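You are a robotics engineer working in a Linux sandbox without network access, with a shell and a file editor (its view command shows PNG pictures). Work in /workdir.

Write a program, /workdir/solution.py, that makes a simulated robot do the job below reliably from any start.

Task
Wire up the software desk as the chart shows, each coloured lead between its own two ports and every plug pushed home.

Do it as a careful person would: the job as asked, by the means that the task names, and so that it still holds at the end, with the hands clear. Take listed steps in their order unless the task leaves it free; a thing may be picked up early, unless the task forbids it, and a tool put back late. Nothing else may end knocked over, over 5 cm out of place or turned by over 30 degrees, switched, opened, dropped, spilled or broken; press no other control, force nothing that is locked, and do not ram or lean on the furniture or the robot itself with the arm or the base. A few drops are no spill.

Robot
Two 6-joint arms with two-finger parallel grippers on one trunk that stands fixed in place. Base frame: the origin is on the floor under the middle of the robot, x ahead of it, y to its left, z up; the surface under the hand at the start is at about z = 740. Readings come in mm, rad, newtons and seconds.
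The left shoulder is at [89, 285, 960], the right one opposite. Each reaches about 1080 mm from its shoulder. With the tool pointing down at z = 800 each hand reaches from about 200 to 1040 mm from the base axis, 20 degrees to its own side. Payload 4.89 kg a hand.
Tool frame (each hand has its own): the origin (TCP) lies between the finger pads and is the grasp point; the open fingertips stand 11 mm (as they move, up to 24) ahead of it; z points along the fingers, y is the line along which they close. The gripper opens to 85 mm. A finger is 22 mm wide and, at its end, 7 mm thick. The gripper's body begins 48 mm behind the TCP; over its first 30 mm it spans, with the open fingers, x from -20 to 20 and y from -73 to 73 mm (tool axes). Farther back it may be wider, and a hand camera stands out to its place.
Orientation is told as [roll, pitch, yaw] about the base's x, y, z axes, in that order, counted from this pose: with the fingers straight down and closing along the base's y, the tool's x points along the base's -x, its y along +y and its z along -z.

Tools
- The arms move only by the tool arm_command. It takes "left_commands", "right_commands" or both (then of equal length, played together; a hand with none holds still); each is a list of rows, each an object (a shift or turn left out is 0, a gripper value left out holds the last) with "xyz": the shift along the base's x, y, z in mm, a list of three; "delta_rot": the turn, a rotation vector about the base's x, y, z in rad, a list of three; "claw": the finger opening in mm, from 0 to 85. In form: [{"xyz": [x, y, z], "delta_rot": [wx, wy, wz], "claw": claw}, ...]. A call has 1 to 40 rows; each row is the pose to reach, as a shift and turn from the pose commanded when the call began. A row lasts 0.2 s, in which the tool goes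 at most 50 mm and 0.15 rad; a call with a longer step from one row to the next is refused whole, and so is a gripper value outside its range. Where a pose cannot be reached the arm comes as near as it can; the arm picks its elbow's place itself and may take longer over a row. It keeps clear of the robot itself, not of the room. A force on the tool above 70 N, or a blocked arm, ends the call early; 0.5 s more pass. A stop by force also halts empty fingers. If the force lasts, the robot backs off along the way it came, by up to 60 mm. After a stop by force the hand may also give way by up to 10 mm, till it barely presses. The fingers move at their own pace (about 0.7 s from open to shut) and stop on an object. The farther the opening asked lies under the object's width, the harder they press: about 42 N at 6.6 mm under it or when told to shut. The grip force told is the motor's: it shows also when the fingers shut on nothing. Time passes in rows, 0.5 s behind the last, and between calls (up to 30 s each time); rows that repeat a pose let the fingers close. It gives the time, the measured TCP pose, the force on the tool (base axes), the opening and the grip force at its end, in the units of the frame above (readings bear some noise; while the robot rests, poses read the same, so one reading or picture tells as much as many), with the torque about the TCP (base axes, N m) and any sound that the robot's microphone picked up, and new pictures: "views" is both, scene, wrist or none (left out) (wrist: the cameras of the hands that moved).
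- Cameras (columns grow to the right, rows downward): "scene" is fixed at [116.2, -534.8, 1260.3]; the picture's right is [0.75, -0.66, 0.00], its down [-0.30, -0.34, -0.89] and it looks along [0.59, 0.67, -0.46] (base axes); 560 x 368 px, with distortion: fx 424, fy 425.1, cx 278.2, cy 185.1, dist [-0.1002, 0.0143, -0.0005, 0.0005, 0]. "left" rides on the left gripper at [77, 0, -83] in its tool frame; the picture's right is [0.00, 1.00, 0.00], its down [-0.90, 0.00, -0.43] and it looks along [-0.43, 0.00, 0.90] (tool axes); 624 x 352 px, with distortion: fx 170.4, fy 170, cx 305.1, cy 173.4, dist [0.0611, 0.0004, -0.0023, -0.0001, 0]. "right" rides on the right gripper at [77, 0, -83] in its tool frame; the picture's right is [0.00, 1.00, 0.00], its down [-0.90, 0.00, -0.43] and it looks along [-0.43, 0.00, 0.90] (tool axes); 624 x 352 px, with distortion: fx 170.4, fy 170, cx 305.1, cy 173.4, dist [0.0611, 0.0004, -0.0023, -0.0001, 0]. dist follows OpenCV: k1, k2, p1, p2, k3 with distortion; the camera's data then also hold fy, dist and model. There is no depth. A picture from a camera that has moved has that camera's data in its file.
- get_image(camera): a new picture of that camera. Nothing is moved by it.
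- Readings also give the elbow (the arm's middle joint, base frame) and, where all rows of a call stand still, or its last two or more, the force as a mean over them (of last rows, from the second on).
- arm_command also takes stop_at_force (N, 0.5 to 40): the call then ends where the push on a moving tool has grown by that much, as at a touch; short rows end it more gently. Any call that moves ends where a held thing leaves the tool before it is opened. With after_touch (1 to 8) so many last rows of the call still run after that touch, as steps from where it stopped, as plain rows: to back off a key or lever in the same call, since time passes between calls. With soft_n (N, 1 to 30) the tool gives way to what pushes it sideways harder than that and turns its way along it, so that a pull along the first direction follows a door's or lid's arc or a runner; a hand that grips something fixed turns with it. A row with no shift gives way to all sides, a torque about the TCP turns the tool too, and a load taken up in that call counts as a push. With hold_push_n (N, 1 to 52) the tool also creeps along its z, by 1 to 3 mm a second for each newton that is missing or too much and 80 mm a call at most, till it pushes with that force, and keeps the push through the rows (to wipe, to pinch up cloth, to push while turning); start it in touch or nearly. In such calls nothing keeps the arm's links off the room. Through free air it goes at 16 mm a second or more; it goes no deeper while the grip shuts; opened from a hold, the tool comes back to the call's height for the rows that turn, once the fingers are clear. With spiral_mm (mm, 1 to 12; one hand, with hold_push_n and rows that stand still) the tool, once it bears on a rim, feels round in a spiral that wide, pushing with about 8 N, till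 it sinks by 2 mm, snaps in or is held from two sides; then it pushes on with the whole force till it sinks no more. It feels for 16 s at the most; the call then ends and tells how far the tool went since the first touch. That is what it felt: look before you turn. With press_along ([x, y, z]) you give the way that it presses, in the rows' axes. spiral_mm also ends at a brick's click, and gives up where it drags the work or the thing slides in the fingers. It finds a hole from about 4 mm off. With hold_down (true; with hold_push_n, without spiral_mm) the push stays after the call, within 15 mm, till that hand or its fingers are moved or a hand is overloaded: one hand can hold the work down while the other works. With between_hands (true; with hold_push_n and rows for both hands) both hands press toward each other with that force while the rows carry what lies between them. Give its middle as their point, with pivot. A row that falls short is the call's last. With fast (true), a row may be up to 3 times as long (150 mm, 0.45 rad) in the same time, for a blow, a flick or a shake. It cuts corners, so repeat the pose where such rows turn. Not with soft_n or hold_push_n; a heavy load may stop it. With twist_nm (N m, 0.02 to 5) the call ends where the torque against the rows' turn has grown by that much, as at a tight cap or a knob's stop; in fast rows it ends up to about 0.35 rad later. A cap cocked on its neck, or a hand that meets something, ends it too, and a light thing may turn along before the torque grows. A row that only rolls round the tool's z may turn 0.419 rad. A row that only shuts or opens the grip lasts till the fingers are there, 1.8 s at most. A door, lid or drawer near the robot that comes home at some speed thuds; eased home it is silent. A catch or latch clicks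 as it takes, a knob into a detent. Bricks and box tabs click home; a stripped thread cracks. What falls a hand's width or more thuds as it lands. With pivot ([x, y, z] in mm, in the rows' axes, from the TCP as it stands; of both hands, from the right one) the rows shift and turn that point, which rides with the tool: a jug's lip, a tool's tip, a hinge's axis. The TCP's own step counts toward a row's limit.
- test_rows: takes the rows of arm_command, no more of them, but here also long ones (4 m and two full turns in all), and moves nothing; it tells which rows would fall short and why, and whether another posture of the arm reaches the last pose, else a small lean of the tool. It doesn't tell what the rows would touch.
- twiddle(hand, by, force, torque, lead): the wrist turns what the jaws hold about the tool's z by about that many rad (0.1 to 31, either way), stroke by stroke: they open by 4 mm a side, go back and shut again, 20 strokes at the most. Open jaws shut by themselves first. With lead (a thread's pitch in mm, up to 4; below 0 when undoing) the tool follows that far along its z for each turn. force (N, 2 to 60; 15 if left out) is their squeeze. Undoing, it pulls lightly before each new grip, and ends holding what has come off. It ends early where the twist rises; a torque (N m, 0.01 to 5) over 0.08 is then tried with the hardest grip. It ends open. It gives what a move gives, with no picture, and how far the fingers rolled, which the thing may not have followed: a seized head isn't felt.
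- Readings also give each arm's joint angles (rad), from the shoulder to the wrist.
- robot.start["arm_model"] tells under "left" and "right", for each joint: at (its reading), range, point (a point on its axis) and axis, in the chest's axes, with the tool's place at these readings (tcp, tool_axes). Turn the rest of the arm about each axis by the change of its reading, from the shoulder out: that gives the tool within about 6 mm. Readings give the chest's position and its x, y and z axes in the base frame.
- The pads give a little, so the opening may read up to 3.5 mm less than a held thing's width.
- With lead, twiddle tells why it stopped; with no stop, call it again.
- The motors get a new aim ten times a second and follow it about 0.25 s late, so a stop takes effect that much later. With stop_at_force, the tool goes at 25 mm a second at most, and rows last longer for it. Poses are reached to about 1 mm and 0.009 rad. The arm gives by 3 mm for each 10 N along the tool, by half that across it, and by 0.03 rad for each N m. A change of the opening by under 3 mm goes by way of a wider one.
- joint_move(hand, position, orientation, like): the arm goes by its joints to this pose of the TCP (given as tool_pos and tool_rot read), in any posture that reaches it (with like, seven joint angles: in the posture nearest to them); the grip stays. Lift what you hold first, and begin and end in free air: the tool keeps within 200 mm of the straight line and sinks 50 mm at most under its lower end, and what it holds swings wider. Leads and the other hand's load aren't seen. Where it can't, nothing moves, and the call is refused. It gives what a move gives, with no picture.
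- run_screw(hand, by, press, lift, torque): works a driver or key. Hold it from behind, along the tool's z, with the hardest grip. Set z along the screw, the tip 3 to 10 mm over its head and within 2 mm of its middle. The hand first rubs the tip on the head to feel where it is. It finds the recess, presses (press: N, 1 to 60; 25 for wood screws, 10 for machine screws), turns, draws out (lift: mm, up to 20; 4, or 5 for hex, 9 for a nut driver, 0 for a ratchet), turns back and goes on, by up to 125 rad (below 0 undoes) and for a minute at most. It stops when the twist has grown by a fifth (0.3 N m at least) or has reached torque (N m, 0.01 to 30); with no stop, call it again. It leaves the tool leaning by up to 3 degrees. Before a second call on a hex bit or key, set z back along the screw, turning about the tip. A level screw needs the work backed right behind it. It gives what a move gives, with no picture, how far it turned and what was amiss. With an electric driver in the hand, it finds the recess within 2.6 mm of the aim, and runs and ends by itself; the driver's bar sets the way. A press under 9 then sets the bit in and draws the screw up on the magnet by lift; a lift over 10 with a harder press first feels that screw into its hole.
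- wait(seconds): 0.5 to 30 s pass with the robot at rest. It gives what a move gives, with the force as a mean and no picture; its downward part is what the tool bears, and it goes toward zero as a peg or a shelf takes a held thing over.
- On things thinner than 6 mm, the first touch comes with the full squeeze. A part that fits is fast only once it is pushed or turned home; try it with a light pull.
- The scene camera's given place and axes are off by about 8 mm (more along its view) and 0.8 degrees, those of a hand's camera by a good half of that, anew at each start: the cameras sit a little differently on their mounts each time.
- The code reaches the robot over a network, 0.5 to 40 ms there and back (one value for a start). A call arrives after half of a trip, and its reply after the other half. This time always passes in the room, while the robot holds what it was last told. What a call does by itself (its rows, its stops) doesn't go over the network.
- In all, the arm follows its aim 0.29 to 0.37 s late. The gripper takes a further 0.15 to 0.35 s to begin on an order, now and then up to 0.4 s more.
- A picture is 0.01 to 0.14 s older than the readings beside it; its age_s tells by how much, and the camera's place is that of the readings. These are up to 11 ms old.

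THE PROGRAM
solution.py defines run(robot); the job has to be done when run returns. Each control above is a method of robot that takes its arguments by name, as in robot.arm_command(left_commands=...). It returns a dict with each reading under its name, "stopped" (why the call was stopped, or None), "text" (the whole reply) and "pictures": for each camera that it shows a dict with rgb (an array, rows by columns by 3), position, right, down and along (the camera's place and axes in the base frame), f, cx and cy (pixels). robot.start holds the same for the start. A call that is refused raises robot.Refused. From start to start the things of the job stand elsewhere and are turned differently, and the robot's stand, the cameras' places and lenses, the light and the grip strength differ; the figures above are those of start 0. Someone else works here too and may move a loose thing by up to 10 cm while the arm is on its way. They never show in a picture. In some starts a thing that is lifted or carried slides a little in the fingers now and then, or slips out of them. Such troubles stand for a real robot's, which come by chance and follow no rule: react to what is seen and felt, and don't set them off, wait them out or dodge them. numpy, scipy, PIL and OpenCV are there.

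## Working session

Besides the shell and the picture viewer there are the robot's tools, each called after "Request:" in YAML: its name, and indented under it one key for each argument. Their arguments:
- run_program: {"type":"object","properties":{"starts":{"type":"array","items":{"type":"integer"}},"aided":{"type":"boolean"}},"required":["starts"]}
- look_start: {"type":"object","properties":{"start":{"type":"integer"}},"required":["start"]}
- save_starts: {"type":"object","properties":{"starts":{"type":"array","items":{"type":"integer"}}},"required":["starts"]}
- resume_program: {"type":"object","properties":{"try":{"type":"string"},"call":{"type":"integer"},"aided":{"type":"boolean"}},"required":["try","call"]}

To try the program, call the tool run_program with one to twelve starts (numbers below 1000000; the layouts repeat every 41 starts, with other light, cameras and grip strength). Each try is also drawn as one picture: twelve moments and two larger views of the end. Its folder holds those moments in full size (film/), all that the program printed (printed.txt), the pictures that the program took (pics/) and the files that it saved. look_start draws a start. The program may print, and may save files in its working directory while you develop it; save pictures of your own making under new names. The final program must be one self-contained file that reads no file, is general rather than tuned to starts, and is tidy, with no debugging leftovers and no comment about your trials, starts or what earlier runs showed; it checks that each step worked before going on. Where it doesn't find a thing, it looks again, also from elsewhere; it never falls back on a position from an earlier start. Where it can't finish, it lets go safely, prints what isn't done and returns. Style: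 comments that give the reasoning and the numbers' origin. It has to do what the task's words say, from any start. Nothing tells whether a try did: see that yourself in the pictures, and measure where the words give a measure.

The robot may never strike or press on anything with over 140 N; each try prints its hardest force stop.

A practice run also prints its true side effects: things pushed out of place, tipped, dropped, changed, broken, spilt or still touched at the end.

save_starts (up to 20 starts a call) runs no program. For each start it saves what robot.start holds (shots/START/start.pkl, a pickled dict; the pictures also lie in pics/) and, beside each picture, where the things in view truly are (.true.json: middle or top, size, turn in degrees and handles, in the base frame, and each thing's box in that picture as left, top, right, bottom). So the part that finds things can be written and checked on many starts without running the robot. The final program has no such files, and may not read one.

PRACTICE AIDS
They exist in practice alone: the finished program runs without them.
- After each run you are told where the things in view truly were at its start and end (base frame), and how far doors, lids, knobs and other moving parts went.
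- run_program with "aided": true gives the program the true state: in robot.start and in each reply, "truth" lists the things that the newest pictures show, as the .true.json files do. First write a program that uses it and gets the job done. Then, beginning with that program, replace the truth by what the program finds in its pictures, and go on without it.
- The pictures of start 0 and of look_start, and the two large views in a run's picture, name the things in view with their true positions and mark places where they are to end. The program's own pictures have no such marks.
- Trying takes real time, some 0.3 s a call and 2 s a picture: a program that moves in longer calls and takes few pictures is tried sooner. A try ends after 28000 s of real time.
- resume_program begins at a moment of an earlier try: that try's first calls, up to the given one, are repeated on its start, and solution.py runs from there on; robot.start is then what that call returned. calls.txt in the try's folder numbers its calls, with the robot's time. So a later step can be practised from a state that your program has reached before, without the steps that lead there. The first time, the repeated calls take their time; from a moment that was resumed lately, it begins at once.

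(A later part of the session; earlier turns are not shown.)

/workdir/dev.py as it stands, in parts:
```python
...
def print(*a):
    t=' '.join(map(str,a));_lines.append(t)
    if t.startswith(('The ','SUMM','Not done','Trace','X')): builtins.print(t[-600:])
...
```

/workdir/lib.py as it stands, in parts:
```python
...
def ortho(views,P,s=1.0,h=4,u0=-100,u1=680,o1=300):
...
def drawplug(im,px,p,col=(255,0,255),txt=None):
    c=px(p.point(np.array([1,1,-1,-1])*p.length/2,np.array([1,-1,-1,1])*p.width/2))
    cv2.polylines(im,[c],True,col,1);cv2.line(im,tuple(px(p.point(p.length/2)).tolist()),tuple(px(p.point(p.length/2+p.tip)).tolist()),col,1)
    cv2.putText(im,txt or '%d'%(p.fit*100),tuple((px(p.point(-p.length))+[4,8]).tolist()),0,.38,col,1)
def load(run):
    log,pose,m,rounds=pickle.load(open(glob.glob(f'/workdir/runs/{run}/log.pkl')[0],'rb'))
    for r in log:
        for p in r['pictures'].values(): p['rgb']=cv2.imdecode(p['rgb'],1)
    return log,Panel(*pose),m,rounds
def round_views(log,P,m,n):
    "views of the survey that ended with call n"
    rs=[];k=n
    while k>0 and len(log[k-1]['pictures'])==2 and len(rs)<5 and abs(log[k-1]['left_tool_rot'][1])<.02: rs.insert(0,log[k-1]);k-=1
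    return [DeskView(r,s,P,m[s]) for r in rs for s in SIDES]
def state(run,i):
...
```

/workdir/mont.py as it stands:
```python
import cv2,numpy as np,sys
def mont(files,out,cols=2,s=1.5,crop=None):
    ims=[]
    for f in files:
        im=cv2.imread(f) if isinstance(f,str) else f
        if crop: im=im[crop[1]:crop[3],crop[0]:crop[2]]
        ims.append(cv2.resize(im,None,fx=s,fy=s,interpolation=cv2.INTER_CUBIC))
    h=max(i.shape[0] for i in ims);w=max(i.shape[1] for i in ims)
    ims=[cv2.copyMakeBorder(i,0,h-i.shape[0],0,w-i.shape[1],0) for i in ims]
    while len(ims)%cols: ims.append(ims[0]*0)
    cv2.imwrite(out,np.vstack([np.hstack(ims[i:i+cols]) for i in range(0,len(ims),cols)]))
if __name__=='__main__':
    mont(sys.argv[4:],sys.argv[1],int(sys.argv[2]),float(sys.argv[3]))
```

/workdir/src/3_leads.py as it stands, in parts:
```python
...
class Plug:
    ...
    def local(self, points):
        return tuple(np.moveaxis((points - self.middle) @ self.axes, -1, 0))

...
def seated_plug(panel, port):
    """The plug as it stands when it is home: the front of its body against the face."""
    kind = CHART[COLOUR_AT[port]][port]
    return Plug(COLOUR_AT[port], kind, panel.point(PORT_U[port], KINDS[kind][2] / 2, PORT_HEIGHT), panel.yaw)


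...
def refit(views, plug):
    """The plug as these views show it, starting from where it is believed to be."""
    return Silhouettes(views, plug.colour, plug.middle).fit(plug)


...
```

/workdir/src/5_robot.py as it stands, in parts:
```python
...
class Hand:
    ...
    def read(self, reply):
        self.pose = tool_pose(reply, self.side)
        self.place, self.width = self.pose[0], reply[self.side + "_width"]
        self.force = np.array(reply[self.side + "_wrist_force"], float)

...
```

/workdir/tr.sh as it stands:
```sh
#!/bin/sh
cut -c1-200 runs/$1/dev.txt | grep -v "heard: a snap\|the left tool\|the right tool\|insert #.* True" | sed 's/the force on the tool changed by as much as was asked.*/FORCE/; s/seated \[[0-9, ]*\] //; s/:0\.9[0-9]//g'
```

Request:
run_program:
  starts: [53,58,52,57,59,43,94,99,98,85,89,97]
  aided: true

```text
start 53: the program ran to its end; ended at 1366 s after 305 calls; force stops 0; side effects: none; picture: runs/020_start53/film.png
truly, at the start (base frame, mm): red patch lead middle [618.0, 11.0, 743.0]; red banana plug middle [726.0, 43.0, 745.0], turned -96.0 degrees; red banana plug middle [754.0, -7.0, 745.0], turned -87.0 degrees; black patch lead middle [471.0, 41.0, 743.0]; black banana plug middle [581.0, 100.0, 745.0], turned -70.0 degrees; black banana plug middle [596.0, 61.0, 745.0], turned -75.0 degrees; blue patch lead middle [575.0, -39.0, 746.0]; blue network plug middle [688.0, -90.0, 745.0], turned -121.0 degrees; blue network plug middle [661.0, -125.0, 745.0], turned -124.0 degrees; green patch lead middle [545.0, -8.0, 743.0]; green audio plug middle [672.0, -5.0, 744.0], turned -96.0 degrees; green audio plug middle [660.0, -42.0, 745.0], turned -94.0 degrees; yellow patch lead middle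 [631.0, -302.0, 742.0]; yellow barrel plug middle [752.0, -302.0, 745.0], turned -101.0 degrees; yellow usb plug middle [744.0, -345.0, 744.0], turned -101.0 degrees; white patch lead middle [526.0, -189.0, 742.0]
truly, at the end (base frame, mm): red patch lead middle [652.0, 180.0, 756.0]; red banana plug middle [772.0, 237.0, 772.0], turned -90.0 degrees; red banana plug middle [772.0, 123.0, 772.0], turned -90.0 degrees; black patch lead middle [654.0, 146.0, 756.0]; black banana plug middle [772.0, 191.0, 772.0], turned -90.0 degrees; black banana plug middle [772.0, 79.0, 772.0], turned -90.0 degrees; blue patch lead middle [677.0, -85.0, 761.0]; blue network plug middle [773.0, 35.0, 772.0], turned -89.0 degrees; blue network plug middle [773.0, -180.0, 772.0], turned -90.0 degrees; green patch lead middle [654.0, -47.0, 757.0]; green audio plug middle [773.0, -9.0, 772.0], turned -90.0 degrees; green audio plug middle [773.0, -71.0, 772.0], turned -90.0 degrees; yellow patch lead middle [659.0, -205.0, 758.0]; yellow barrel plug middle [771.0, -115.0, 772.0], turned -90.0 degrees; yellow usb plug middle [771.0, -293.0, 772.0], turned -90.0 degrees; white patch lead middle [655.0, -279.0, 756.0]
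The black plug for supply -: it did not snap home.
The black plug for tester -: it slipped from the fingers.
SUMMARY seated 12 tries {0: 2, 1: 3, 3: 2, 8: 3} tows 0 pops 1 clock 1365 real 2826 cpu 496

start 58: the program ran to its end; ended at 1310 s after 342 calls; force stops 0; side effects: none; picture: runs/020_start58/film.png
truly, at the start (base frame, mm): red patch lead middle [650.0, 176.0, 745.0]; red banana plug middle [776.0, 155.0, 745.0], turned -111.0 degrees; red banana plug middle [755.0, 110.0, 745.0], turned -109.0 degrees; black patch lead middle [719.0, 186.0, 743.0]; black banana plug middle [829.0, 248.0, 745.0], turned -75.0 degrees; black banana plug middle [843.0, 207.0, 745.0], turned -70.0 degrees; blue patch lead middle [614.0, -39.0, 745.0]; blue network plug middle [739.0, -60.0, 746.0], turned -108.0 degrees; blue network plug middle [712.0, -114.0, 746.0], turned -115.0 degrees; green patch lead middle [647.0, -15.0, 743.0]; green audio plug middle [747.0, 58.0, 744.0], turned -64.0 degrees; green audio plug middle [767.0, 19.0, 744.0], turned -62.0 degrees; yellow patch lead middle [632.0, -261.0, 744.0]; yellow barrel plug middle [748.0, -311.0, 745.0], turned -124.0 degrees; yellow usb plug middle [716.0, -343.0, 744.0], turned -122.0 degrees; white patch lead middle [689.0, -266.0, 743.0]
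truly, at the end (base frame, mm): red patch lead middle [753.0, 174.0, 757.0]; red banana plug middle [872.0, 237.0, 772.0], turned -90.0 degrees; red banana plug middle [872.0, 123.0, 772.0], turned -90.0 degrees; black patch lead middle [756.0, 154.0, 754.0]; black banana plug middle [872.0, 191.0, 772.0], turned -90.0 degrees; black banana plug middle [872.0, 79.0, 772.0], turned -90.0 degrees; blue patch lead middle [771.0, -78.0, 757.0]; blue network plug middle [873.0, 35.0, 772.0], turned -90.0 degrees; blue network plug middle [873.0, -180.0, 772.0], turned -90.0 degrees; green patch lead middle [760.0, -69.0, 755.0]; green audio plug middle [873.0, -9.0, 772.0], turned -90.0 degrees; green audio plug middle [873.0, -71.0, 772.0], turned -90.0 degrees; yellow patch lead middle [762.0, -216.0, 758.0]; yellow barrel plug middle [871.0, -115.0, 772.0], turned -90.0 degrees; yellow usb plug middle [871.0, -293.0, 772.0], turned -90.0 degrees; white patch lead middle [763.0, -251.0, 756.0]
The yellow plug for speaker 5V: it slipped from the fingers.
SUMMARY seated 12 tries {0: 2, 6: 2, 7: 2, 10: 2, 9: 3, 11: 2} tows 3 pops 1 clock 1310 real 2537 cpu 373

start 52: the program ran to its end; ended at 1295 s after 355 calls; force stops 0; side effects: none; picture: runs/020_start52/film.png
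truly, at the start (base frame, mm): red patch lead middle [661.0, 257.0, 743.0]; red banana plug middle [788.0, 253.0, 745.0], turned -103.0 degrees; red banana plug middle [775.0, 211.0, 745.0], turned -98.0 degrees; black patch lead middle [597.0, 271.0, 744.0]; black banana plug middle [697.0, 348.0, 745.0], turned -65.0 degrees; black banana plug middle [715.0, 308.0, 745.0], turned -62.0 degrees; blue patch lead middle [642.0, -47.0, 745.0]; blue network plug middle [758.0, -15.0, 745.0], turned -77.0 degrees; blue network plug middle [767.0, -58.0, 745.0], turned -77.0 degrees; green patch lead middle [629.0, 132.0, 742.0]; green audio plug middle [752.0, 149.0, 744.0], turned -93.0 degrees; green audio plug middle [750.0, 105.0, 744.0], turned -93.0 degrees; yellow patch lead middle [677.0, -186.0, 742.0]; yellow barrel plug middle [776.0, -115.0, 745.0], turned -65.0 degrees; yellow usb plug middle [794.0, -156.0, 744.0], turned -65.0 degrees; white patch lead middle [579.0, -39.0, 742.0]
truly, at the end (base frame, mm): red patch lead middle [702.0, 278.0, 756.0]; red banana plug middle [822.0, 337.0, 772.0], turned -90.0 degrees; red banana plug middle [822.0, 223.0, 772.0], turned -90.0 degrees; black patch lead middle [702.0, 232.0, 757.0]; black banana plug middle [822.0, 291.0, 772.0], turned -90.0 degrees; black banana plug middle [822.0, 179.0, 772.0], turned -90.0 degrees; blue patch lead middle [715.0, 32.0, 759.0]; blue network plug middle [823.0, 135.0, 772.0], turned -90.0 degrees; blue network plug middle [823.0, -80.0, 772.0], turned -90.0 degrees; green patch lead middle [703.0, 62.0, 756.0]; green audio plug middle [824.0, 91.0, 772.0], turned -90.0 degrees; green audio plug middle [823.0, 29.0, 772.0], turned -90.0 degrees; yellow patch lead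 middle [709.0, -103.0, 759.0]; yellow barrel plug middle [821.0, -15.0, 772.0], turned -90.0 degrees; yellow usb plug middle [821.0, -193.0, 772.0], turned -90.0 degrees; white patch lead middle [705.0, -186.0, 756.0]
The yellow plug for speaker 5V: it slipped from the fingers.
SUMMARY seated 12 tries {0: 2, 3: 5, 8: 3, 7: 2} tows 4 pops 1 clock 1295 real 2473 cpu 367

start 57: the program ran to its end; ended at 1704 s after 474 calls; force stops 0; side effects: none; picture: runs/020_start57/film.png
truly, at the start (base frame, mm): red patch lead middle [730.0, 21.0, 743.0]; red banana plug middle [836.0, 87.0, 745.0], turned -68.0 degrees; red banana plug middle [852.0, 46.0, 745.0], turned -68.0 degrees; black patch lead middle [679.0, 225.0, 743.0]; black banana plug middle [804.0, 207.0, 745.0], turned -108.0 degrees; black banana plug middle [790.0, 165.0, 745.0], turned -108.0 degrees; blue patch lead middle [712.0, -81.0, 745.0]; blue network plug middle [829.0, -134.0, 745.0], turned -122.0 degrees; blue network plug middle [790.0, -174.0, 745.0], turned -127.0 degrees; green patch lead middle [734.0, -48.0, 744.0]; green audio plug middle [850.0, 1.0, 744.0], turned -80.0 degrees; green audio plug middle [856.0, -44.0, 745.0], turned -72.0 degrees; yellow patch lead middle [719.0, -422.0, 742.0]; yellow barrel plug middle [834.0, -393.0, 745.0], turned -79.0 degrees; yellow usb plug middle [842.0, -436.0, 744.0], turned -79.0 degrees; white patch lead middle [696.0, -246.0, 742.0]
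truly, at the end (base frame, mm): red patch lead middle [752.0, 125.0, 757.0]; red banana plug middle [872.0, 187.0, 772.0], turned -90.0 degrees; red banana plug middle [872.0, 73.0, 772.0], turned -90.0 degrees; black patch lead middle [752.0, 86.0, 757.0]; black banana plug middle [872.0, 141.0, 772.0], turned -90.0 degrees; black banana plug middle [872.0, 29.0, 772.0], turned -90.0 degrees; blue patch lead middle [782.0, -152.0, 758.0]; blue network plug middle [873.0, -15.0, 772.0], turned -88.0 degrees; blue network plug middle [873.0, -230.0, 772.0], turned -90.0 degrees; green patch lead middle [772.0, -137.0, 757.0]; green audio plug middle [873.0, -59.0, 772.0], turned -90.0 degrees; green audio plug middle [873.0, -121.0, 772.0], turned -90.0 degrees; yellow patch lead middle [759.0, -258.0, 757.0]; yellow barrel plug middle [871.0, -165.0, 772.0], turned -90.0 degrees; yellow usb plug middle [870.0, -343.0, 772.0], turned -90.0 degrees; white patch lead middle [762.0, -305.0, 757.0]
The black plug for tester -: it did not snap home.
The red plug for supply +: it slipped from the fingers.
The yellow plug for speaker 5V: it slipped from the fingers.
SUMMARY seated 12 tries {0: 5, 3: 2, 6: 4, 7: 4, 9: 6} tows 6 pops 2 clock 1703 real 3063 cpu 403

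start 59: the program ran to its end; ended at 2382 s after 648 calls; force stops 0; side effects: none; picture: runs/020_start59/film.png
truly, at the start (base frame, mm): red patch lead middle [648.0, 203.0, 743.0]; red banana plug middle [771.0, 172.0, 745.0], turned -110.0 degrees; red banana plug middle [751.0, 133.0, 745.0], turned -115.0 degrees; black patch lead middle [599.0, 259.0, 743.0]; black banana plug middle [721.0, 297.0, 745.0], turned -82.0 degrees; black banana plug middle [721.0, 259.0, 745.0], turned -79.0 degrees; blue patch lead middle [582.0, -84.0, 743.0]; blue network plug middle [687.0, -18.0, 745.0], turned -68.0 degrees; blue network plug middle [703.0, -59.0, 745.0], turned -68.0 degrees; green patch lead middle [659.0, 42.0, 742.0]; green audio plug middle [779.0, 74.0, 744.0], turned -85.0 degrees; green audio plug middle [783.0, 30.0, 744.0], turned -85.0 degrees; yellow patch lead middle [696.0, -210.0, 743.0]; yellow barrel plug middle [811.0, -161.0, 745.0], turned -91.0 degrees; yellow usb plug middle [810.0, -205.0, 744.0], turned -91.0 degrees; white patch lead middle [629.0, -230.0, 742.0]
truly, at the end (base frame, mm): red patch lead middle [705.0, 212.0, 755.0]; red banana plug middle [822.0, 287.0, 772.0], turned -90.0 degrees; red banana plug middle [822.0, 173.0, 772.0], turned -90.0 degrees; black patch lead middle [703.0, 193.0, 757.0]; black banana plug middle [822.0, 241.0, 772.0], turned -90.0 degrees; black banana plug middle [822.0, 129.0, 772.0], turned -90.0 degrees; blue patch lead middle [715.0, -24.0, 758.0]; blue network plug middle [823.0, 85.0, 772.0], turned -90.0 degrees; blue network plug middle [823.0, -130.0, 772.0], turned -90.0 degrees; green patch lead middle [703.0, 11.0, 756.0]; green audio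 plug middle [824.0, 41.0, 772.0], turned -90.0 degrees; green audio plug middle [823.0, -21.0, 772.0], turned -90.0 degrees; yellow patch lead middle [718.0, -182.0, 759.0]; yellow barrel plug middle [821.0, -65.0, 772.0], turned -90.0 degrees; yellow usb plug middle [820.0, -243.0, 772.0], turned -90.0 degrees; white patch lead middle [706.0, -227.0, 757.0]
The blue plug for tester SERVICE: it slipped from the fingers.
The black plug for supply -: it did not snap home.
The black plug for supply -: it did not snap home.
The black plug for supply -: it did not snap home.
The black plug for supply -: it no longer lay where it was seen.
The black plug for supply -: it did not snap home.
The black plug for supply -: it did not snap home.
The black plug for supply -: it did not snap home.
The black plug for supply -: it did not snap home.
The black plug for supply -: it did not snap home.
The black plug for supply -: the fingers closed on 2.6 mm.
The black plug for supply -: it did not snap home.
The black plug for tester -: something was in the fingers' way.
The black plug for tester -: the fingers closed on 0.1 mm.
SUMMARY seated 12 tries {0: 3, 1: 13, 3: 6, 4: 3, 10: 2} tows 3 pops 2 clock 2382 real 4148 cpu 549

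start 43: the program ran to its end; ended at 1274 s after 322 calls; force stops 0; side effects: none; picture: runs/020_start43/film.png
truly, at the start (base frame, mm): red patch lead middle [676.0, 90.0, 743.0]; red banana plug middle [789.0, 145.0, 745.0], turned -74.0 degrees; red banana plug middle [801.0, 102.0, 745.0], turned -74.0 degrees; black patch lead middle [577.0, 163.0, 743.0]; black banana plug middle [680.0, 235.0, 745.0], turned -65.0 degrees; black banana plug middle [699.0, 195.0, 745.0], turned -65.0 degrees; blue patch lead middle [658.0, -65.0, 745.0]; blue network plug middle [781.0, -84.0, 745.0], turned -107.0 degrees; blue network plug middle [766.0, -126.0, 745.0], turned -109.0 degrees; green patch lead middle [621.0, -9.0, 744.0]; green audio plug middle [735.0, 39.0, 745.0], turned -77.0 degrees; green audio plug middle [744.0, -4.0, 745.0], turned -81.0 degrees; yellow patch lead middle [575.0, -338.0, 742.0]; yellow barrel plug middle [689.0, -294.0, 745.0], turned -79.0 degrees; yellow usb plug middle [696.0, -337.0, 744.0], turned -79.0 degrees; white patch lead middle [548.0, -44.0, 744.0]
truly, at the end (base frame, mm): red patch lead middle [705.0, 162.0, 756.0]; red banana plug middle [823.0, 237.0, 772.0], turned -90.0 degrees; red banana plug middle [822.0, 123.0, 772.0], turned -90.0 degrees; black patch lead middle [702.0, 141.0, 758.0]; black banana plug middle [822.0, 191.0, 772.0], turned -90.0 degrees; black banana plug middle [822.0, 79.0, 772.0], turned -90.0 degrees; blue patch lead middle [748.0, -110.0, 772.0]; blue network plug middle [823.0, 35.0, 772.0], turned -89.0 degrees; blue network plug middle [823.0, -180.0, 772.0], turned -90.0 degrees; green patch lead middle [743.0, -106.0, 769.0]; green audio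 plug middle [823.0, -9.0, 772.0], turned -90.0 degrees; green audio plug middle [823.0, -71.0, 772.0], turned -90.0 degrees; yellow patch lead middle [715.0, -218.0, 757.0]; yellow barrel plug middle [821.0, -115.0, 772.0], turned -90.0 degrees; yellow usb plug middle [821.0, -293.0, 772.0], turned -90.0 degrees; white patch lead middle [717.0, -249.0, 765.0]
The red plug for supply +: it slipped from the fingers.
The white plug for hub 2: the fingers closed on 0.1 mm.
The white plug for hub 2: the fingers closed on 0.0 mm.
SUMMARY seated 12 tries {0: 5, 9: 3, 11: 4} tows 3 pops 1 clock 1274 real 2504 cpu 343

start 94: the program ran to its end; ended at 1102 s after 276 calls; force stops 0; side effects: none; picture: runs/020_start94/film.png
truly, at the start (base frame, mm): red patch lead middle [618.0, 11.0, 743.0]; red banana plug middle [726.0, 43.0, 745.0], turned -96.0 degrees; red banana plug middle [754.0, -7.0, 745.0], turned -87.0 degrees; black patch lead middle [471.0, 41.0, 743.0]; black banana plug middle [581.0, 100.0, 745.0], turned -70.0 degrees; black banana plug middle [596.0, 61.0, 745.0], turned -75.0 degrees; blue patch lead middle [575.0, -38.0, 746.0]; blue network plug middle [688.0, -90.0, 745.0], turned -121.0 degrees; blue network plug middle [661.0, -125.0, 745.0], turned -124.0 degrees; green patch lead middle [545.0, -7.0, 743.0]; green audio plug middle [672.0, -4.0, 744.0], turned -96.0 degrees; green audio plug middle [660.0, -42.0, 745.0], turned -94.0 degrees; yellow patch lead middle [631.0, -301.0, 742.0]; yellow barrel plug middle [753.0, -302.0, 745.0], turned -101.0 degrees; yellow usb plug middle [744.0, -345.0, 744.0], turned -101.0 degrees; white patch lead middle [526.0, -189.0, 742.0]
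truly, at the end (base frame, mm): red patch lead middle [652.0, 180.0, 757.0]; red banana plug middle [772.0, 237.0, 772.0], turned -90.0 degrees; red banana plug middle [772.0, 123.0, 772.0], turned -90.0 degrees; black patch lead middle [652.0, 138.0, 758.0]; black banana plug middle [772.0, 191.0, 772.0], turned -90.0 degrees; black banana plug middle [772.0, 79.0, 772.0], turned -90.0 degrees; blue patch lead middle [665.0, -72.0, 756.0]; blue network plug middle [773.0, 35.0, 772.0], turned -90.0 degrees; blue network plug middle [773.0, -179.0, 772.0], turned -90.0 degrees; green patch lead middle [655.0, -56.0, 755.0]; green audio plug middle [773.0, -9.0, 772.0], turned -90.0 degrees; green audio plug middle [773.0, -71.0, 772.0], turned -90.0 degrees; yellow patch lead middle [660.0, -205.0, 757.0]; yellow barrel plug middle [771.0, -115.0, 772.0], turned -90.0 degrees; yellow usb plug middle [771.0, -293.0, 772.0], turned -90.0 degrees; white patch lead middle [655.0, -282.0, 757.0]
The white plug for flasher POWER: it slipped from the fingers.
SUMMARY seated 12 tries {8: 2, 7: 3, 9: 2} tows 0 pops 1 clock 1102 real 2385 cpu 329

start 99: the program ran to its end; ended at 1477 s after 402 calls; force stops 0; side effects: none; picture: runs/020_start99/film.png
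truly, at the start (base frame, mm): red patch lead middle [650.0, 176.0, 745.0]; red banana plug middle [776.0, 155.0, 745.0], turned -111.0 degrees; red banana plug middle [755.0, 110.0, 745.0], turned -109.0 degrees; black patch lead middle [719.0, 186.0, 743.0]; black banana plug middle [829.0, 248.0, 745.0], turned -75.0 degrees; black banana plug middle [843.0, 207.0, 745.0], turned -70.0 degrees; blue patch lead middle [614.0, -39.0, 745.0]; blue network plug middle [739.0, -60.0, 746.0], turned -108.0 degrees; blue network plug middle [712.0, -114.0, 746.0], turned -115.0 degrees; green patch lead middle [647.0, -15.0, 743.0]; green audio plug middle [747.0, 58.0, 744.0], turned -64.0 degrees; green audio plug middle [767.0, 19.0, 744.0], turned -62.0 degrees; yellow patch lead middle [632.0, -261.0, 744.0]; yellow barrel plug middle [748.0, -311.0, 745.0], turned -124.0 degrees; yellow usb plug middle [716.0, -343.0, 744.0], turned -122.0 degrees; white patch lead middle [689.0, -266.0, 743.0]
truly, at the end (base frame, mm): red patch lead middle [753.0, 174.0, 757.0]; red banana plug middle [872.0, 237.0, 772.0], turned -90.0 degrees; red banana plug middle [872.0, 123.0, 772.0], turned -90.0 degrees; black patch lead middle [757.0, 154.0, 754.0]; black banana plug middle [872.0, 191.0, 772.0], turned -90.0 degrees; black banana plug middle [872.0, 79.0, 772.0], turned -90.0 degrees; blue patch lead middle [767.0, -74.0, 756.0]; blue network plug middle [872.0, 35.0, 772.0], turned -89.0 degrees; blue network plug middle [873.0, -179.0, 772.0], turned -90.0 degrees; green patch lead middle [758.0, -61.0, 754.0]; green audio plug middle [873.0, -9.0, 772.0], turned -90.0 degrees; green audio plug middle [874.0, -71.0, 772.0], turned -90.0 degrees; yellow patch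 lead middle [764.0, -213.0, 759.0]; yellow barrel plug middle [871.0, -115.0, 772.0], turned -89.0 degrees; yellow usb plug middle [871.0, -293.0, 772.0], turned -90.0 degrees; white patch lead middle [765.0, -248.0, 756.0]
The yellow plug for speaker 5V: the fingers closed on 2.6 mm.
The yellow plug for speaker 5V: it slipped from the fingers.
The yellow plug for speaker 5V: the fingers closed on 11.7 mm.
SUMMARY seated 12 tries {0: 2, 3: 2, 8: 2, 6: 2, 7: 6, 10: 2, 11: 3} tows 4 pops 2 clock 1476 real 2805 cpu 398

start 98: the program ran to its end; ended at 1382 s after 375 calls; force stops 0; side effects: none; picture: runs/020_start98/film.png
truly, at the start (base frame, mm): red patch lead middle [730.0, 21.0, 743.0]; red banana plug middle [836.0, 88.0, 745.0], turned -68.0 degrees; red banana plug middle [852.0, 47.0, 745.0], turned -68.0 degrees; black patch lead middle [679.0, 225.0, 743.0]; black banana plug middle [803.0, 207.0, 745.0], turned -108.0 degrees; black banana plug middle [790.0, 165.0, 745.0], turned -108.0 degrees; blue patch lead middle [713.0, -80.0, 745.0]; blue network plug middle [829.0, -133.0, 745.0], turned -122.0 degrees; blue network plug middle [790.0, -174.0, 745.0], turned -127.0 degrees; green patch lead middle [734.0, -47.0, 744.0]; green audio plug middle [850.0, 2.0, 744.0], turned -80.0 degrees; green audio plug middle [856.0, -43.0, 745.0], turned -72.0 degrees; yellow patch lead middle [719.0, -422.0, 742.0]; yellow barrel plug middle [834.0, -393.0, 745.0], turned -79.0 degrees; yellow usb plug middle [842.0, -436.0, 744.0], turned -79.0 degrees; white patch lead middle [696.0, -246.0, 742.0]
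truly, at the end (base frame, mm): red patch lead middle [753.0, 123.0, 757.0]; red banana plug middle [872.0, 187.0, 772.0], turned -90.0 degrees; red banana plug middle [872.0, 73.0, 772.0], turned -90.0 degrees; black patch lead middle [755.0, 104.0, 757.0]; black banana plug middle [872.0, 141.0, 772.0], turned -90.0 degrees; black banana plug middle [872.0, 29.0, 772.0], turned -90.0 degrees; blue patch lead middle [770.0, -130.0, 757.0]; blue network plug middle [873.0, -15.0, 772.0], turned -89.0 degrees; blue network plug middle [873.0, -229.0, 772.0], turned -90.0 degrees; green patch lead middle [759.0, -117.0, 755.0]; green audio plug middle [874.0, -59.0, 772.0], turned -90.0 degrees; green audio plug middle [874.0, -121.0, 772.0], turned -90.0 degrees; yellow patch lead middle [761.0, -266.0, 758.0]; yellow barrel plug middle [871.0, -165.0, 772.0], turned -89.0 degrees; yellow usb plug middle [871.0, -343.0, 772.0], turned -90.0 degrees; white patch lead middle [760.0, -307.0, 756.0]
The black plug for tester -: it slipped from the fingers.
SUMMARY seated 12 tries {0: 2, 2: 2, 3: 3, 6: 4, 7: 3, 11: 3} tows 2 pops 2 clock 1382 real 2578 cpu 346

start 85: the program ran to its end; ended at 1293 s after 351 calls; force stops 0; side effects: none; picture: runs/020_start85/film.png
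truly, at the start (base frame, mm): red patch lead middle [633.0, 115.0, 743.0]; red banana plug middle [756.0, 142.0, 745.0], turned -88.0 degrees; red banana plug middle [757.0, 98.0, 745.0], turned -87.0 degrees; black patch lead middle [703.0, 223.0, 743.0]; black banana plug middle [810.0, 288.0, 745.0], turned -68.0 degrees; black banana plug middle [826.0, 248.0, 745.0], turned -68.0 degrees; blue patch lead middle [634.0, -69.0, 744.0]; blue network plug middle [752.0, -26.0, 745.0], turned -76.0 degrees; blue network plug middle [755.0, -67.0, 745.0], turned -82.0 degrees; green patch lead middle [711.0, 73.0, 742.0]; green audio plug middle [836.0, 90.0, 744.0], turned -115.0 degrees; green audio plug middle [818.0, 50.0, 744.0], turned -115.0 degrees; yellow patch lead middle [678.0, -204.0, 742.0]; yellow barrel plug middle [801.0, -225.0, 745.0], turned -119.0 degrees; yellow usb plug middle [779.0, -263.0, 744.0], turned -119.0 degrees; white patch lead middle [609.0, -129.0, 743.0]
truly, at the end (base frame, mm): red patch lead middle [754.0, 217.0, 758.0]; red banana plug middle [872.0, 287.0, 772.0], turned -90.0 degrees; red banana plug middle [872.0, 173.0, 772.0], turned -90.0 degrees; black patch lead middle [756.0, 200.0, 754.0]; black banana plug middle [872.0, 241.0, 772.0], turned -90.0 degrees; black banana plug middle [872.0, 129.0, 772.0], turned -90.0 degrees; blue patch lead middle [765.0, -25.0, 756.0]; blue network plug middle [873.0, 85.0, 772.0], turned -90.0 degrees; blue network plug middle [873.0, -130.0, 772.0], turned -90.0 degrees; green patch lead middle [773.0, -39.0, 755.0]; green audio plug middle [873.0, 41.0, 772.0], turned -90.0 degrees; green audio plug middle [873.0, -21.0, 772.0], turned -90.0 degrees; yellow patch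 lead middle [765.0, -177.0, 759.0]; yellow barrel plug middle [871.0, -65.0, 772.0], turned -90.0 degrees; yellow usb plug middle [869.0, -242.0, 772.0], turned -95.0 degrees; white patch lead middle [757.0, -220.0, 758.0]
The red plug for supply +: it slipped from the fingers.
The white plug for hub 2: its lead caught as it was lifted.
The red plug for supply +: the fingers closed on 7.7 mm.
The red plug for supply +: the fingers did not close on its cable.
SUMMARY seated 12 tries {0: 6, 1: 2, 8: 2, 6: 3, 11: 2} tows 2 pops 2 clock 1293 real 2487 cpu 349

start 89: the program ran to its end; ended at 1391 s after 350 calls; force stops 0; side effects: none; picture: runs/020_start89/film.png
truly, at the start (base frame, mm): red patch lead middle [667.0, 133.0, 744.0]; red banana plug middle [784.0, 103.0, 745.0], turned -114.0 degrees; red banana plug middle [775.0, 61.0, 745.0], turned -116.0 degrees; black patch lead middle [646.0, 200.0, 743.0]; black banana plug middle [774.0, 217.0, 745.0], turned -90.0 degrees; black banana plug middle [765.0, 183.0, 745.0], turned -89.0 degrees; blue patch lead middle [634.0, -155.0, 743.0]; blue network plug middle [760.0, -152.0, 745.0], turned -101.0 degrees; blue network plug middle [749.0, -194.0, 745.0], turned -97.0 degrees; green patch lead middle [725.0, -61.0, 742.0]; green audio plug middle [835.0, -4.0, 744.0], turned -73.0 degrees; green audio plug middle [848.0, -47.0, 744.0], turned -73.0 degrees; yellow patch lead middle [735.0, -275.0, 742.0]; yellow barrel plug middle [855.0, -252.0, 745.0], turned -90.0 degrees; yellow usb plug middle [855.0, -296.0, 744.0], turned -90.0 degrees; white patch lead middle [579.0, -100.0, 743.0]
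truly, at the end (base frame, mm): red patch lead middle [753.0, 122.0, 757.0]; red banana plug middle [872.0, 187.0, 772.0], turned -90.0 degrees; red banana plug middle [872.0, 73.0, 772.0], turned -90.0 degrees; black patch lead middle [755.0, 103.0, 757.0]; black banana plug middle [872.0, 141.0, 772.0], turned -90.0 degrees; black banana plug middle [872.0, 29.0, 772.0], turned -90.0 degrees; blue patch lead middle [764.0, -121.0, 759.0]; blue network plug middle [873.0, -15.0, 772.0], turned -90.0 degrees; blue network plug middle [873.0, -229.0, 772.0], turned -90.0 degrees; green patch lead middle [754.0, -100.0, 756.0]; green audio plug middle [874.0, -59.0, 772.0], turned -90.0 degrees; green audio plug middle [874.0, -121.0, 772.0], turned -90.0 degrees; yellow patch lead middle [760.0, -253.0, 755.0]; yellow barrel plug middle [871.0, -165.0, 772.0], turned -90.0 degrees; yellow usb plug middle [871.0, -342.0, 772.0], turned -90.0 degrees; white patch lead middle [755.0, -338.0, 756.0]
The black plug for tester -: the fingers closed on 0.0 mm.
The black plug for tester -: something was in the fingers' way.
The black plug for tester -: it slipped from the fingers.
SUMMARY seated 12 tries {2: 3, 3: 5, 10: 3, 9: 2, 11: 2} tows 2 pops 2 clock 1391 real 2573 cpu 370

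start 97: the program ran to its end; ended at 1257 s after 340 calls; force stops 0; side effects: none; picture: runs/020_start97/film.png
truly, at the start (base frame, mm): red patch lead middle [668.0, 107.0, 743.0]; red banana plug middle [793.0, 122.0, 745.0], turned -93.0 degrees; red banana plug middle [790.0, 78.0, 745.0], turned -93.0 degrees; black patch lead middle [650.0, 280.0, 743.0]; black banana plug middle [774.0, 250.0, 745.0], turned -118.0 degrees; black banana plug middle [753.0, 211.0, 745.0], turned -118.0 degrees; blue patch lead middle [673.0, -84.0, 744.0]; blue network plug middle [794.0, -81.0, 746.0], turned -93.0 degrees; blue network plug middle [793.0, -97.0, 745.0], turned -91.0 degrees; green patch lead middle [690.0, -44.0, 744.0]; green audio plug middle [775.0, 34.0, 744.0], turned -67.0 degrees; green audio plug middle [815.0, -1.0, 744.0], turned -63.0 degrees; yellow patch lead middle [725.0, -370.0, 742.0]; yellow barrel plug middle [827.0, -323.0, 745.0], turned -58.0 degrees; yellow usb plug middle [850.0, -361.0, 744.0], turned -58.0 degrees; white patch lead middle [604.0, -230.0, 742.0]
truly, at the end (base frame, mm): red patch lead middle [753.0, 172.0, 758.0]; red banana plug middle [872.0, 237.0, 772.0], turned -90.0 degrees; red banana plug middle [872.0, 123.0, 772.0], turned -90.0 degrees; black patch lead middle [755.0, 151.0, 756.0]; black banana plug middle [872.0, 191.0, 772.0], turned -90.0 degrees; black banana plug middle [872.0, 79.0, 772.0], turned -90.0 degrees; blue patch lead middle [765.0, -72.0, 757.0]; blue network plug middle [873.0, 35.0, 772.0], turned -90.0 degrees; blue network plug middle [873.0, -180.0, 772.0], turned -90.0 degrees; green patch lead middle [760.0, -35.0, 764.0]; green audio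 plug middle [873.0, -9.0, 772.0], turned -90.0 degrees; green audio plug middle [873.0, -71.0, 772.0], turned -90.0 degrees; yellow patch lead middle [761.0, -209.0, 755.0]; yellow barrel plug middle [871.0, -115.0, 772.0], turned -90.0 degrees; yellow usb plug middle [870.0, -293.0, 772.0], turned -90.0 degrees; white patch lead middle [770.0, -240.0, 759.0]
The green plug for speaker LINE: it slipped from the fingers.
The blue plug for tester SERVICE: its lead caught on the way.
SUMMARY seated 12 tries {0: 2, 4: 4, 5: 2, 6: 2, 7: 3} tows 3 pops 1 clock 1257 real 2492 cpu 349
```

```bash
cd /workdir; cp -r src old/src_020; ./tr.sh 020_start59 | grep -v "FORCE$" | grep -n "" | sed -n '/INJ drop/,$p' | cut -c1-150 | head -48; echo; grep -h -B4 "did not snap" runs/020_start53/dev.txt runs/020_start57/dev.txt | cut -c1-170; grep -n "pop\|UNPLUG" runs/020_start85/dev.txt | cut -c1-150
```

```text
42:  INJ drop 4
43:    insert #192 False past home [-19.    0.2  -2.2] w 0.0
44:The blue plug for tester SERVICE: it slipped from the fingers.
45:#198 r12 t=816 loose 1:0.79 3:0.65 4 9:0.83
46:  connect 4 blue left (203,38,8) yaw 38 DIP9| gap 0.5 sweep None back 16.5 tilt 10 sw 0 open 24 cost 4.2
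47:    take #203 True off [ 0.2 -0.5 -0.3] w 14.2 F [0.5, 0.3, -0.4]
48:#215 r13 t=874 loose 1:0.80 3:0.66 9:0.83
49:  connect 9 white right (451,101,4) yaw 29 DIP-4| gap 0.5 sweep None back 16.5 tilt 10 sw 0 open 18 cost 9.2
50:    take #222 True off [-0.4  0.8  2.9] w 11.7 F [-0.2, 1.0, 2.8]
51:#232 r14 t=929 loose 1:0.80 3:0.65
52:  connect 1 black left (-11,122,5) yaw 19 | gap 0.5 sweep None back 25.5 tilt 15 sw 0 open 16 cost 5.1
53:    take #237 True off [-0.6 -0.4 -0.3] w 9.7 F [-1.1, -0.7, 0.3]
54:    insert #247 False past home [-24.2  -4.   -6.1] w 9.7
55:The black plug for supply -: it did not snap home.
56:#255 r15 t=1019 loose 1:0.75 3:0.59
57:  connect 1 black left (-33,108,7) yaw 27 | gap 0.5 sweep None back 19.5 tilt 15 sw 0 open 20 cost 0.5
58:    take #261 True off [ 0.2 -0.8  0. ] w 10.2 F [-0.1, 0.6, 0.1]
59:    insert #269 False past home [-21.1   3.5   0.6] w 10.2
60:The black plug for supply -: it did not snap home.
61:#277 r16 t=1111 loose 1:0.77 3:0.64
62:  connect 1 black left (-34,106,8) yaw 32 | gap 0.5 sweep None back 19.5 tilt 15 sw 0 open 20 cost 0.6
63:    take #282 True off [-0.3  0.1 -0.3] w 10.0 F [0.0, 0.3, 0.4]
64:    insert #292 False past home [-21.4  -1.1   3.6] w 10.0
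65:The black plug for supply -: it did not snap home.
66:#300 r17 t=1206 loose 1:0.62 3:0.77
67:  connect 1 black left (-21,125,7) yaw 26 DIP-8| gap 0.5 sweep None back 25.5 tilt 21 sw 0 open 20 cost 4.2
68:The black plug for supply -: it no longer lay where it was seen.
69:#307 r18 t=1232 loose 1:0.58 3:0.78
70:  PART 1 (-26,117,24) None
71:#334 r19 t=1290 loose 1:0.71 3:0.20
72:    take #339 True off [-0.  -0.3 -0.7] w 14.3 F [-0.4, -1.0, 0.7]
73:     #340 heard: pop
74:  UNPLUG 4 for 3 None
75:#350 r20 t=1341 loose 1:0.72 4:0.88 3:0.00
76:  connect 1 black left (-32,104,7) yaw 22 DIP-5| gap 0.5 sweep None back 16.5 tilt 21 sw 0 open 20 cost 1.7
77:    take #356 True off [ 0.3 -0.9 -0.1] w 10.1 F [0.5, 0.5, 0.3]
78:    insert #369 False past home [-22.2   0.2   2.1] w 10.1
79:The black plug for supply -: it did not snap home.
80:#377 r21 t=1437 loose 1:0.75 3:0.66 4
81:  connect 1 black left (-33,102,7) yaw 26 | gap 0.5 sweep None back 19.5 tilt 15 sw 0 open 20 cost 0.5
82:    take #382 True off [-0.2 -0.2 -0.3] w 9.9 F [0.2, 0.3, 0.1]
83:    insert #393 False past home [-21.    5.   -7.3] w 9.9
84:The black plug for supply -: it did not snap home.
85:#403 r22 t=1551 loose 1:0.79 4 3:0.00
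86:  connect 1 black left (-33,102,8) yaw 29 | gap 0.5 sweep None back 19.5 tilt 15 sw 0 open 20 cost 0.5
87:    take #408 True off [-0.2  0.8  0.2] w 9.8 F [-0.3, 0.4, 0.6]
88:    insert #419 False past home [-23.8   6.6  -2.7] w 9.8
89:The black plug for supply -: it did not snap home.

  INJ slide 1 [-2.2  0.  -5.9]
     #159 the left tool went since the first touch: [12.0, 1.2, 3.7] | stopped in row 3 (left hand): sank
     #165 the left tool went since the first touch: [4.6, -3.9, 3.7]
    insert #166 False past home [-21.1  -9.5  -1.7] w 10.2
The black plug for supply -: it did not snap home.
--
     #193 the left tool went since the first touch: [4.6, 3.1, -2.1]
     #196 the left tool went since the first touch: [6.2, 1.7, -0.6] | stopped in row 3 (left hand): sank
    insert #197 False past home [-24.5   1.7  -8.7] w 9.9
     #200 stopped in row 15 (left hand): the force on the tool changed by as much as was asked; the commanded pose now lies on the row's line, as far along as the tool go
The black plug for tester -: it did not snap home.
38:     #106 heard: pop
39:  UNPLUG 6 for -1 None
98:     #293 heard: pop
99:  UNPLUG 1 for 0 None
117:SUMMARY seated 12 tries {0: 6, 1: 2, 8: 2, 6: 3, 11: 2} tows 2 pops 2 clock 1293 real 2487 cpu 349
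```

```bash
cd /workdir && cat > c6.py <<'E'
exec(open('lib.py').read())
log,P,m,rounds=load('020_start59')
for a,b in ((235,246),(259,268),(280,290)):
  for r in log[a:b]:
    t=[(np.round(P.local(np.array(t['centre']))).tolist(),t['yaw'],t['tilt']) for t in r.get('truth') or [] if t['name']=='black banana plug']
    print(r['n'],np.round(P.local(np.array(r['left_tool_pos']))).tolist(),r['left_width'],'push'*('hold_push_n' in r['args']),t)
ims=[]
for i in (14,15,16,17,19,20,21,22):
    ob,vs,P=state('020_start59',i);im,px=ortho(vs,P,2.2,u0=-60,u1=40,o1=170)
    for q in ob.loose.values(): drawplug(im,px,q)
    ims.append(im)
mont(ims,'v/a.png',8,1)
E
python c6.py
```

```text
236 [-5.0, 137.0, 26.0] 15.3  [([-13.0, 114.0, 5.0], -74.0, 90), ([-18.0, 118.0, 16.0], -52.0, 92)]
237 [-6.0, 137.0, 26.0] 9.7  [([-14.0, 114.0, 5.0], -71.0, 90), ([-14.0, 114.0, 15.0], -71.0, 90)]
238 [-0.0, 151.0, 80.0] 9.7  [([-9.0, 127.0, 59.0], -71.0, 90), ([-9.0, 127.0, 69.0], -71.0, 90)]
239 [46.0, 66.0, 82.0] 9.7  [([46.0, 41.0, 60.0], -90.0, 90), ([46.0, 41.0, 71.0], -90.0, 90)]
240 [46.0, 54.0, 51.0] 9.7  [([46.0, 29.0, 31.0], -90.0, 93), ([46.0, 29.0, 41.0], -90.0, 93)]
241 [45.0, 48.0, 50.0] 9.7 push [([45.0, 23.0, 31.0], -90.0, 95), ([45.0, 24.0, 41.0], -91.0, 96)]
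242 [45.0, 52.0, 53.0] 9.7  [([45.0, 27.0, 34.0], -90.0, 96), ([45.0, 28.0, 44.0], -90.0, 97)]
243 [46.0, 55.0, 47.0] 9.7  [([45.0, 29.0, 31.0], -90.0, 102), ([46.0, 31.0, 41.0], -90.0, 102)]
244 [47.0, 56.0, 46.0] 9.7  [([46.0, 29.0, 30.0], -90.0, 102), ([46.0, 31.0, 40.0], -90.0, 102)]
245 [46.0, 56.0, 46.0] 9.7  [([45.0, 29.0, 30.0], -90.0, 102), ([45.0, 32.0, 40.0], -90.0, 102)]
246 [50.0, 46.0, 47.0] 9.7 push [([48.0, 20.0, 29.0], -85.0, 97), ([48.0, 24.0, 41.0], -86.0, 103)]
260 [-29.0, 116.0, 26.0] 20.0  [([-36.0, 101.0, 5.0], -69.0, 90), ([-39.0, 101.0, 15.0], -54.0, 90)]
261 [-29.0, 116.0, 27.0] 10.2  [([-37.0, 100.0, 5.0], -62.0, 90), ([-38.0, 99.0, 15.0], -62.0, 91)]
262 [-23.0, 128.0, 77.0] 10.2  [([-31.0, 113.0, 56.0], -62.0, 90), ([-32.0, 112.0, 66.0], -62.0, 90)]
263 [46.0, 59.0, 78.0] 10.2  [([45.0, 42.0, 57.0], -90.0, 90), ([45.0, 41.0, 67.0], -90.0, 91)]
264 [46.0, 47.0, 49.0] 10.2  [([46.0, 29.0, 29.0], -90.0, 93), ([46.0, 28.0, 39.0], -90.0, 93)]
265 [46.0, 42.0, 49.0] 10.2 push [([46.0, 24.0, 28.0], -90.0, 92), ([46.0, 24.0, 40.0], -90.0, 98)]
266 [47.0, 45.0, 50.0] 10.2  [([46.0, 27.0, 29.0], -90.0, 93), ([46.0, 27.0, 41.0], -90.0, 98)]
267 [46.0, 49.0, 46.0] 10.2  [([46.0, 29.0, 27.0], -90.0, 98), ([46.0, 30.0, 39.0], -90.0, 103)]
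268 [42.0, 43.0, 50.0] 10.2 push [([42.0, 24.0, 33.0], -90.0, 101), ([42.0, 25.0, 44.0], -90.0, 103)]
281 [-30.0, 113.0, 26.0] 20.0  [([-38.0, 100.0, 5.0], -62.0, 90), ([-40.0, 99.0, 15.0], -55.0, 90)]
282 [-30.0, 113.0, 26.0] 10.0  [([-38.0, 100.0, 5.0], -59.0, 90), ([-39.0, 99.0, 15.0], -59.0, 90)]
283 [-23.0, 124.0, 76.0] 10.0  [([-31.0, 112.0, 55.0], -59.0, 90), ([-32.0, 110.0, 65.0], -59.0, 90)]
284 [46.0, 58.0, 77.0] 10.0  [([45.0, 43.0, 56.0], -90.0, 90), ([45.0, 42.0, 66.0], -90.0, 90)]
285 [46.0, 47.0, 48.0] 10.0  [([46.0, 32.0, 27.0], -90.0, 93), ([46.0, 31.0, 37.0], -90.0, 93)]
286 [45.0, 40.0, 47.0] 10.0 push [([45.0, 24.0, 27.0], -91.0, 93), ([45.0, 24.0, 37.0], -90.0, 93)]
287 [45.0, 45.0, 49.0] 10.0  [([45.0, 29.0, 29.0], -90.0, 93), ([45.0, 29.0, 39.0], -90.0, 94)]
288 [46.0, 47.0, 45.0] 10.0  [([46.0, 29.0, 26.0], -90.0, 99), ([46.0, 30.0, 36.0], -90.0, 99)]
289 [46.0, 49.0, 44.0] 10.0  [([45.0, 31.0, 25.0], -90.0, 98), ([45.0, 32.0, 36.0], -90.0, 99)]
290 [46.0, 49.0, 43.0] 10.0  [([45.0, 31.0, 24.0], -90.0, 98), ([45.0, 32.0, 35.0], -90.0, 99)]
```

View /workdir/v/a.png

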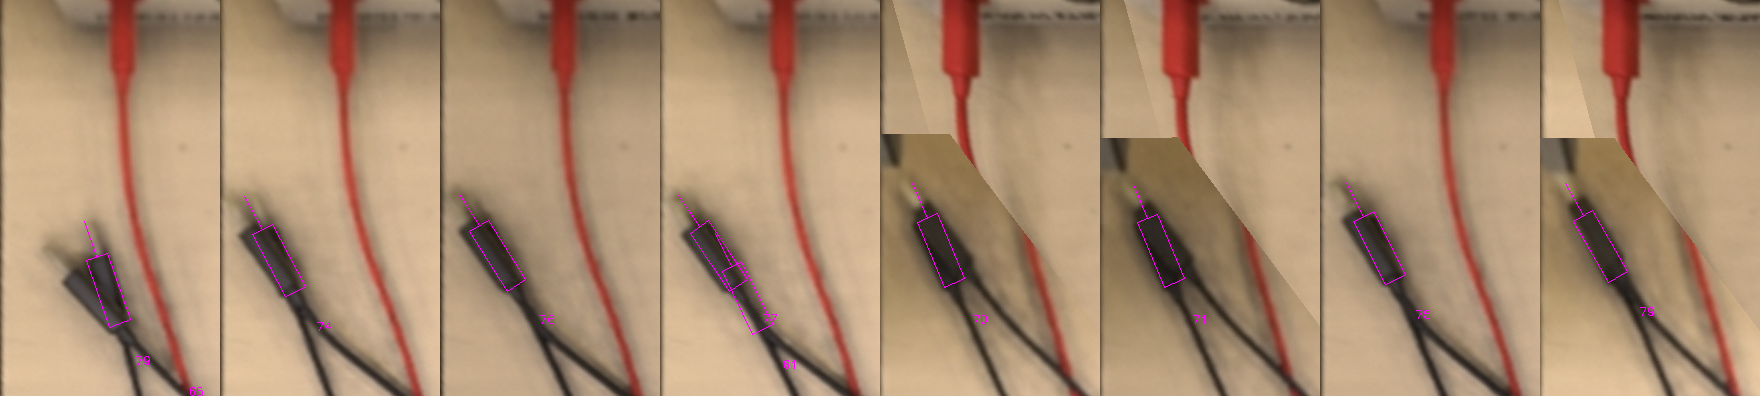

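```bash
cd /workdir && cat > c7.py <<'E'
exec(open('lib.py').read())
from multiprocessing import Pool
log,pose,m,rounds=pickle.load(open('runs/020_start85/log.pkl','rb'));last=None
for r in log:
    for t in r.get('truth') or []:
        if t['name']=='yellow usb plug' and t['centre'][2]>765:
            cur=(t['centre'],t['yaw'],t['tilt'])
            if cur!=last: print(r['n'],cur,r['right_wrist_force'])
            last=cur
def work(run):
    log,P,m,rounds=load(run);n,seated,_=rounds[-1];vs=round_views(log,P,m,n);out=[]
    for k in seated:
        h=seated_plug(P,k);p=refit(vs,h);a,c,u=h.local(p.middle)
        tr=[t for t in log[n-1].get('truth') or [] if 'plug' in t['name'] and np.linalg.norm(np.array(t['centre'])-h.middle)<15]
        out.append((run,k,p.fit,a,c,u,np.degrees(p.yaw-h.yaw),np.degrees(p.dip),(tr[0]['yaw']+180)%180-90 if tr else np.nan,tr[0]['tilt']-90 if tr else np.nan))
    return out
R=sum(Pool(2).map(work,[f[5:-8] for f in sorted(glob.glob('runs/0[12][890]_*/log.pkl')) if int(f[5:8])>=18],1),[])
A=np.array([r[1:] for r in R])
for k in range(12):
    B=A[A[:,0]==k];print(k,'median',np.median(B[:,1:7],0).round(1),'sd',B[:,2:7].std(0).round(1))
for r in R:
    if abs(r[8])>2 or abs(r[9])>2 or abs(r[6])>3.5: print(r[0],r[1],np.round(r[2:],1))
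E
python c7.py
```

```text
153 ([776.0, -255.0, 799.0], -137.0, 90) [-0.2, 0.0, -0.3]
154 ([845.0, -243.0, 801.0], -90.0, 90) [-0.7, -1.0, 0.1]
155 ([858.0, -243.0, 767.0], -90.0, 93) [-0.3, -0.3, -0.3]
156 ([859.0, -244.0, 768.0], -90.0, 93) [-0.7, -0.5, 0.1]
157 ([858.0, -243.0, 767.0], -90.0, 93) [0.3, 0.2, 0.0]
158 ([858.0, -243.0, 768.0], -90.0, 93) [-1.1, -0.4, 0.3]
159 ([871.0, -243.0, 772.0], -90.0, 89) [-2.1, 0.2, 1.6]
160 ([870.0, -243.0, 772.0], -90.0, 89) [0.1, -0.2, -0.3]
176 ([870.0, -243.0, 772.0], -90.0, 90) [-0.2, -0.1, -0.9]
212 ([870.0, -243.0, 772.0], -91.0, 90) [0.0, 0.0, 3.1]
213 ([870.0, -243.0, 772.0], -90.0, 90) [-0.9, 0.3, 0.6]
214 ([870.0, -241.0, 773.0], -99.0, 88) [2.3, -0.4, -0.4]
215 ([870.0, -241.0, 773.0], -98.0, 88) [0.1, 0.5, 0.1]
216 ([869.0, -241.0, 773.0], -98.0, 88) [-0.5, 0.5, 0.1]
227 ([869.0, -241.0, 772.0], -97.0, 88) [0.2, -0.6, -1.0]
229 ([869.0, -241.0, 772.0], -96.0, 88) [-0.3, 0.3, 0.6]
230 ([869.0, -242.0, 772.0], -96.0, 89) [-2.1, -0.4, -0.3]
242 ([869.0, -242.0, 772.0], -95.0, 89) [0.2, 0.4, -0.2]
0 median [0.8 0.5 0.4 0.5 1.7 0.9] sd [0.5 0.2 0.3 0.4 0.8]
1 median [0.8 2.6 0.7 0.  1.5 0.5] sd [1.  0.4 0.3 0.7 0.8]
2 median [ 0.8  0.5  0.4  0.7  0.5 -0.5] sd [0.3 0.2 0.3 0.4 0.8]
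3 median [ 0.7  2.8  0.1  0.3  0.  -0.3] sd [0.9 0.3 0.3 0.5 0.7]
4 median [0.8 0.3 0.6 0.6 2.  0.2] sd [0.4 0.2 0.2 0.7 0.9]
5 median [ 0.8  0.7  0.2  0.5  0.5 -0.9] sd [0.3 0.3 0.3 0.9 0.6]
6 median [ 0.8  0.8  0.2  0.   0.3 -0. ] sd [0.2 0.3 0.3 1.1 0.6]
7 median [ 0.8  0.3  0.3  0.2  1.6 -0.6] sd [0.2 0.4 0.5 1.  1. ]
8 median [ 0.8  1.  -0.2  0.5 -1.6 -0.8] sd [0.3 0.2 0.3 0.5 0.5]
9 median [ 0.8 -0.5  1.   0.6  1.3  1.2] sd [0.3 0.4 0.3 1.  1.8]
10 median [ 0.8 -0.5  0.2 -0.1  0.1  0.1] sd [0.3 0.4 0.3 1.2 0.8]
11 median [ 0.8  1.6  0.6  0.6 -1.1  1.3] sd [1.1 0.4 0.7 0.8 2.8]
018_start57 4 [ 0.8 -0.2  0.3  0.9  4.  -1.3  2.   0. ]
019_start42 7 [ 0.8 -0.1 -0.8  0.   6.  -0.6  4.   0. ]
019_start49 7 [ 0.8  0.5 -0.8 -0.8  4.6 -4.6  3.   4. ]
019_start53 5 [ 0.8  0.9  1.4 -0.7  4.  -0.1  0.   0. ]
019_start82 7 [ 0.8  0.3  0.4 -0.3  1.3 -2.9  0.   3. ]
019_start82 9 [ 0.8 -0.8  0.3  0.4  5.4  1.4  nan  nan]
020_start43 4 [0.8 0.9 0.7 0.7 3.6 0.5 1.  0. ]
020_start57 4 [0.8 0.5 0.5 0.8 3.6 0.5 2.  0. ]
020_start85 10 [ 0.8 -1.7  1.8  0.3 -4.6  1.4 -5.  -1. ]
020_start97 6 [ 0.8  0.7 -0.9 -0.2 -5.  -0.5  0.   0. ]
020_start98 4 [ 0.8 -0.1  1.   0.8  3.9  0.4  1.   0. ]
```

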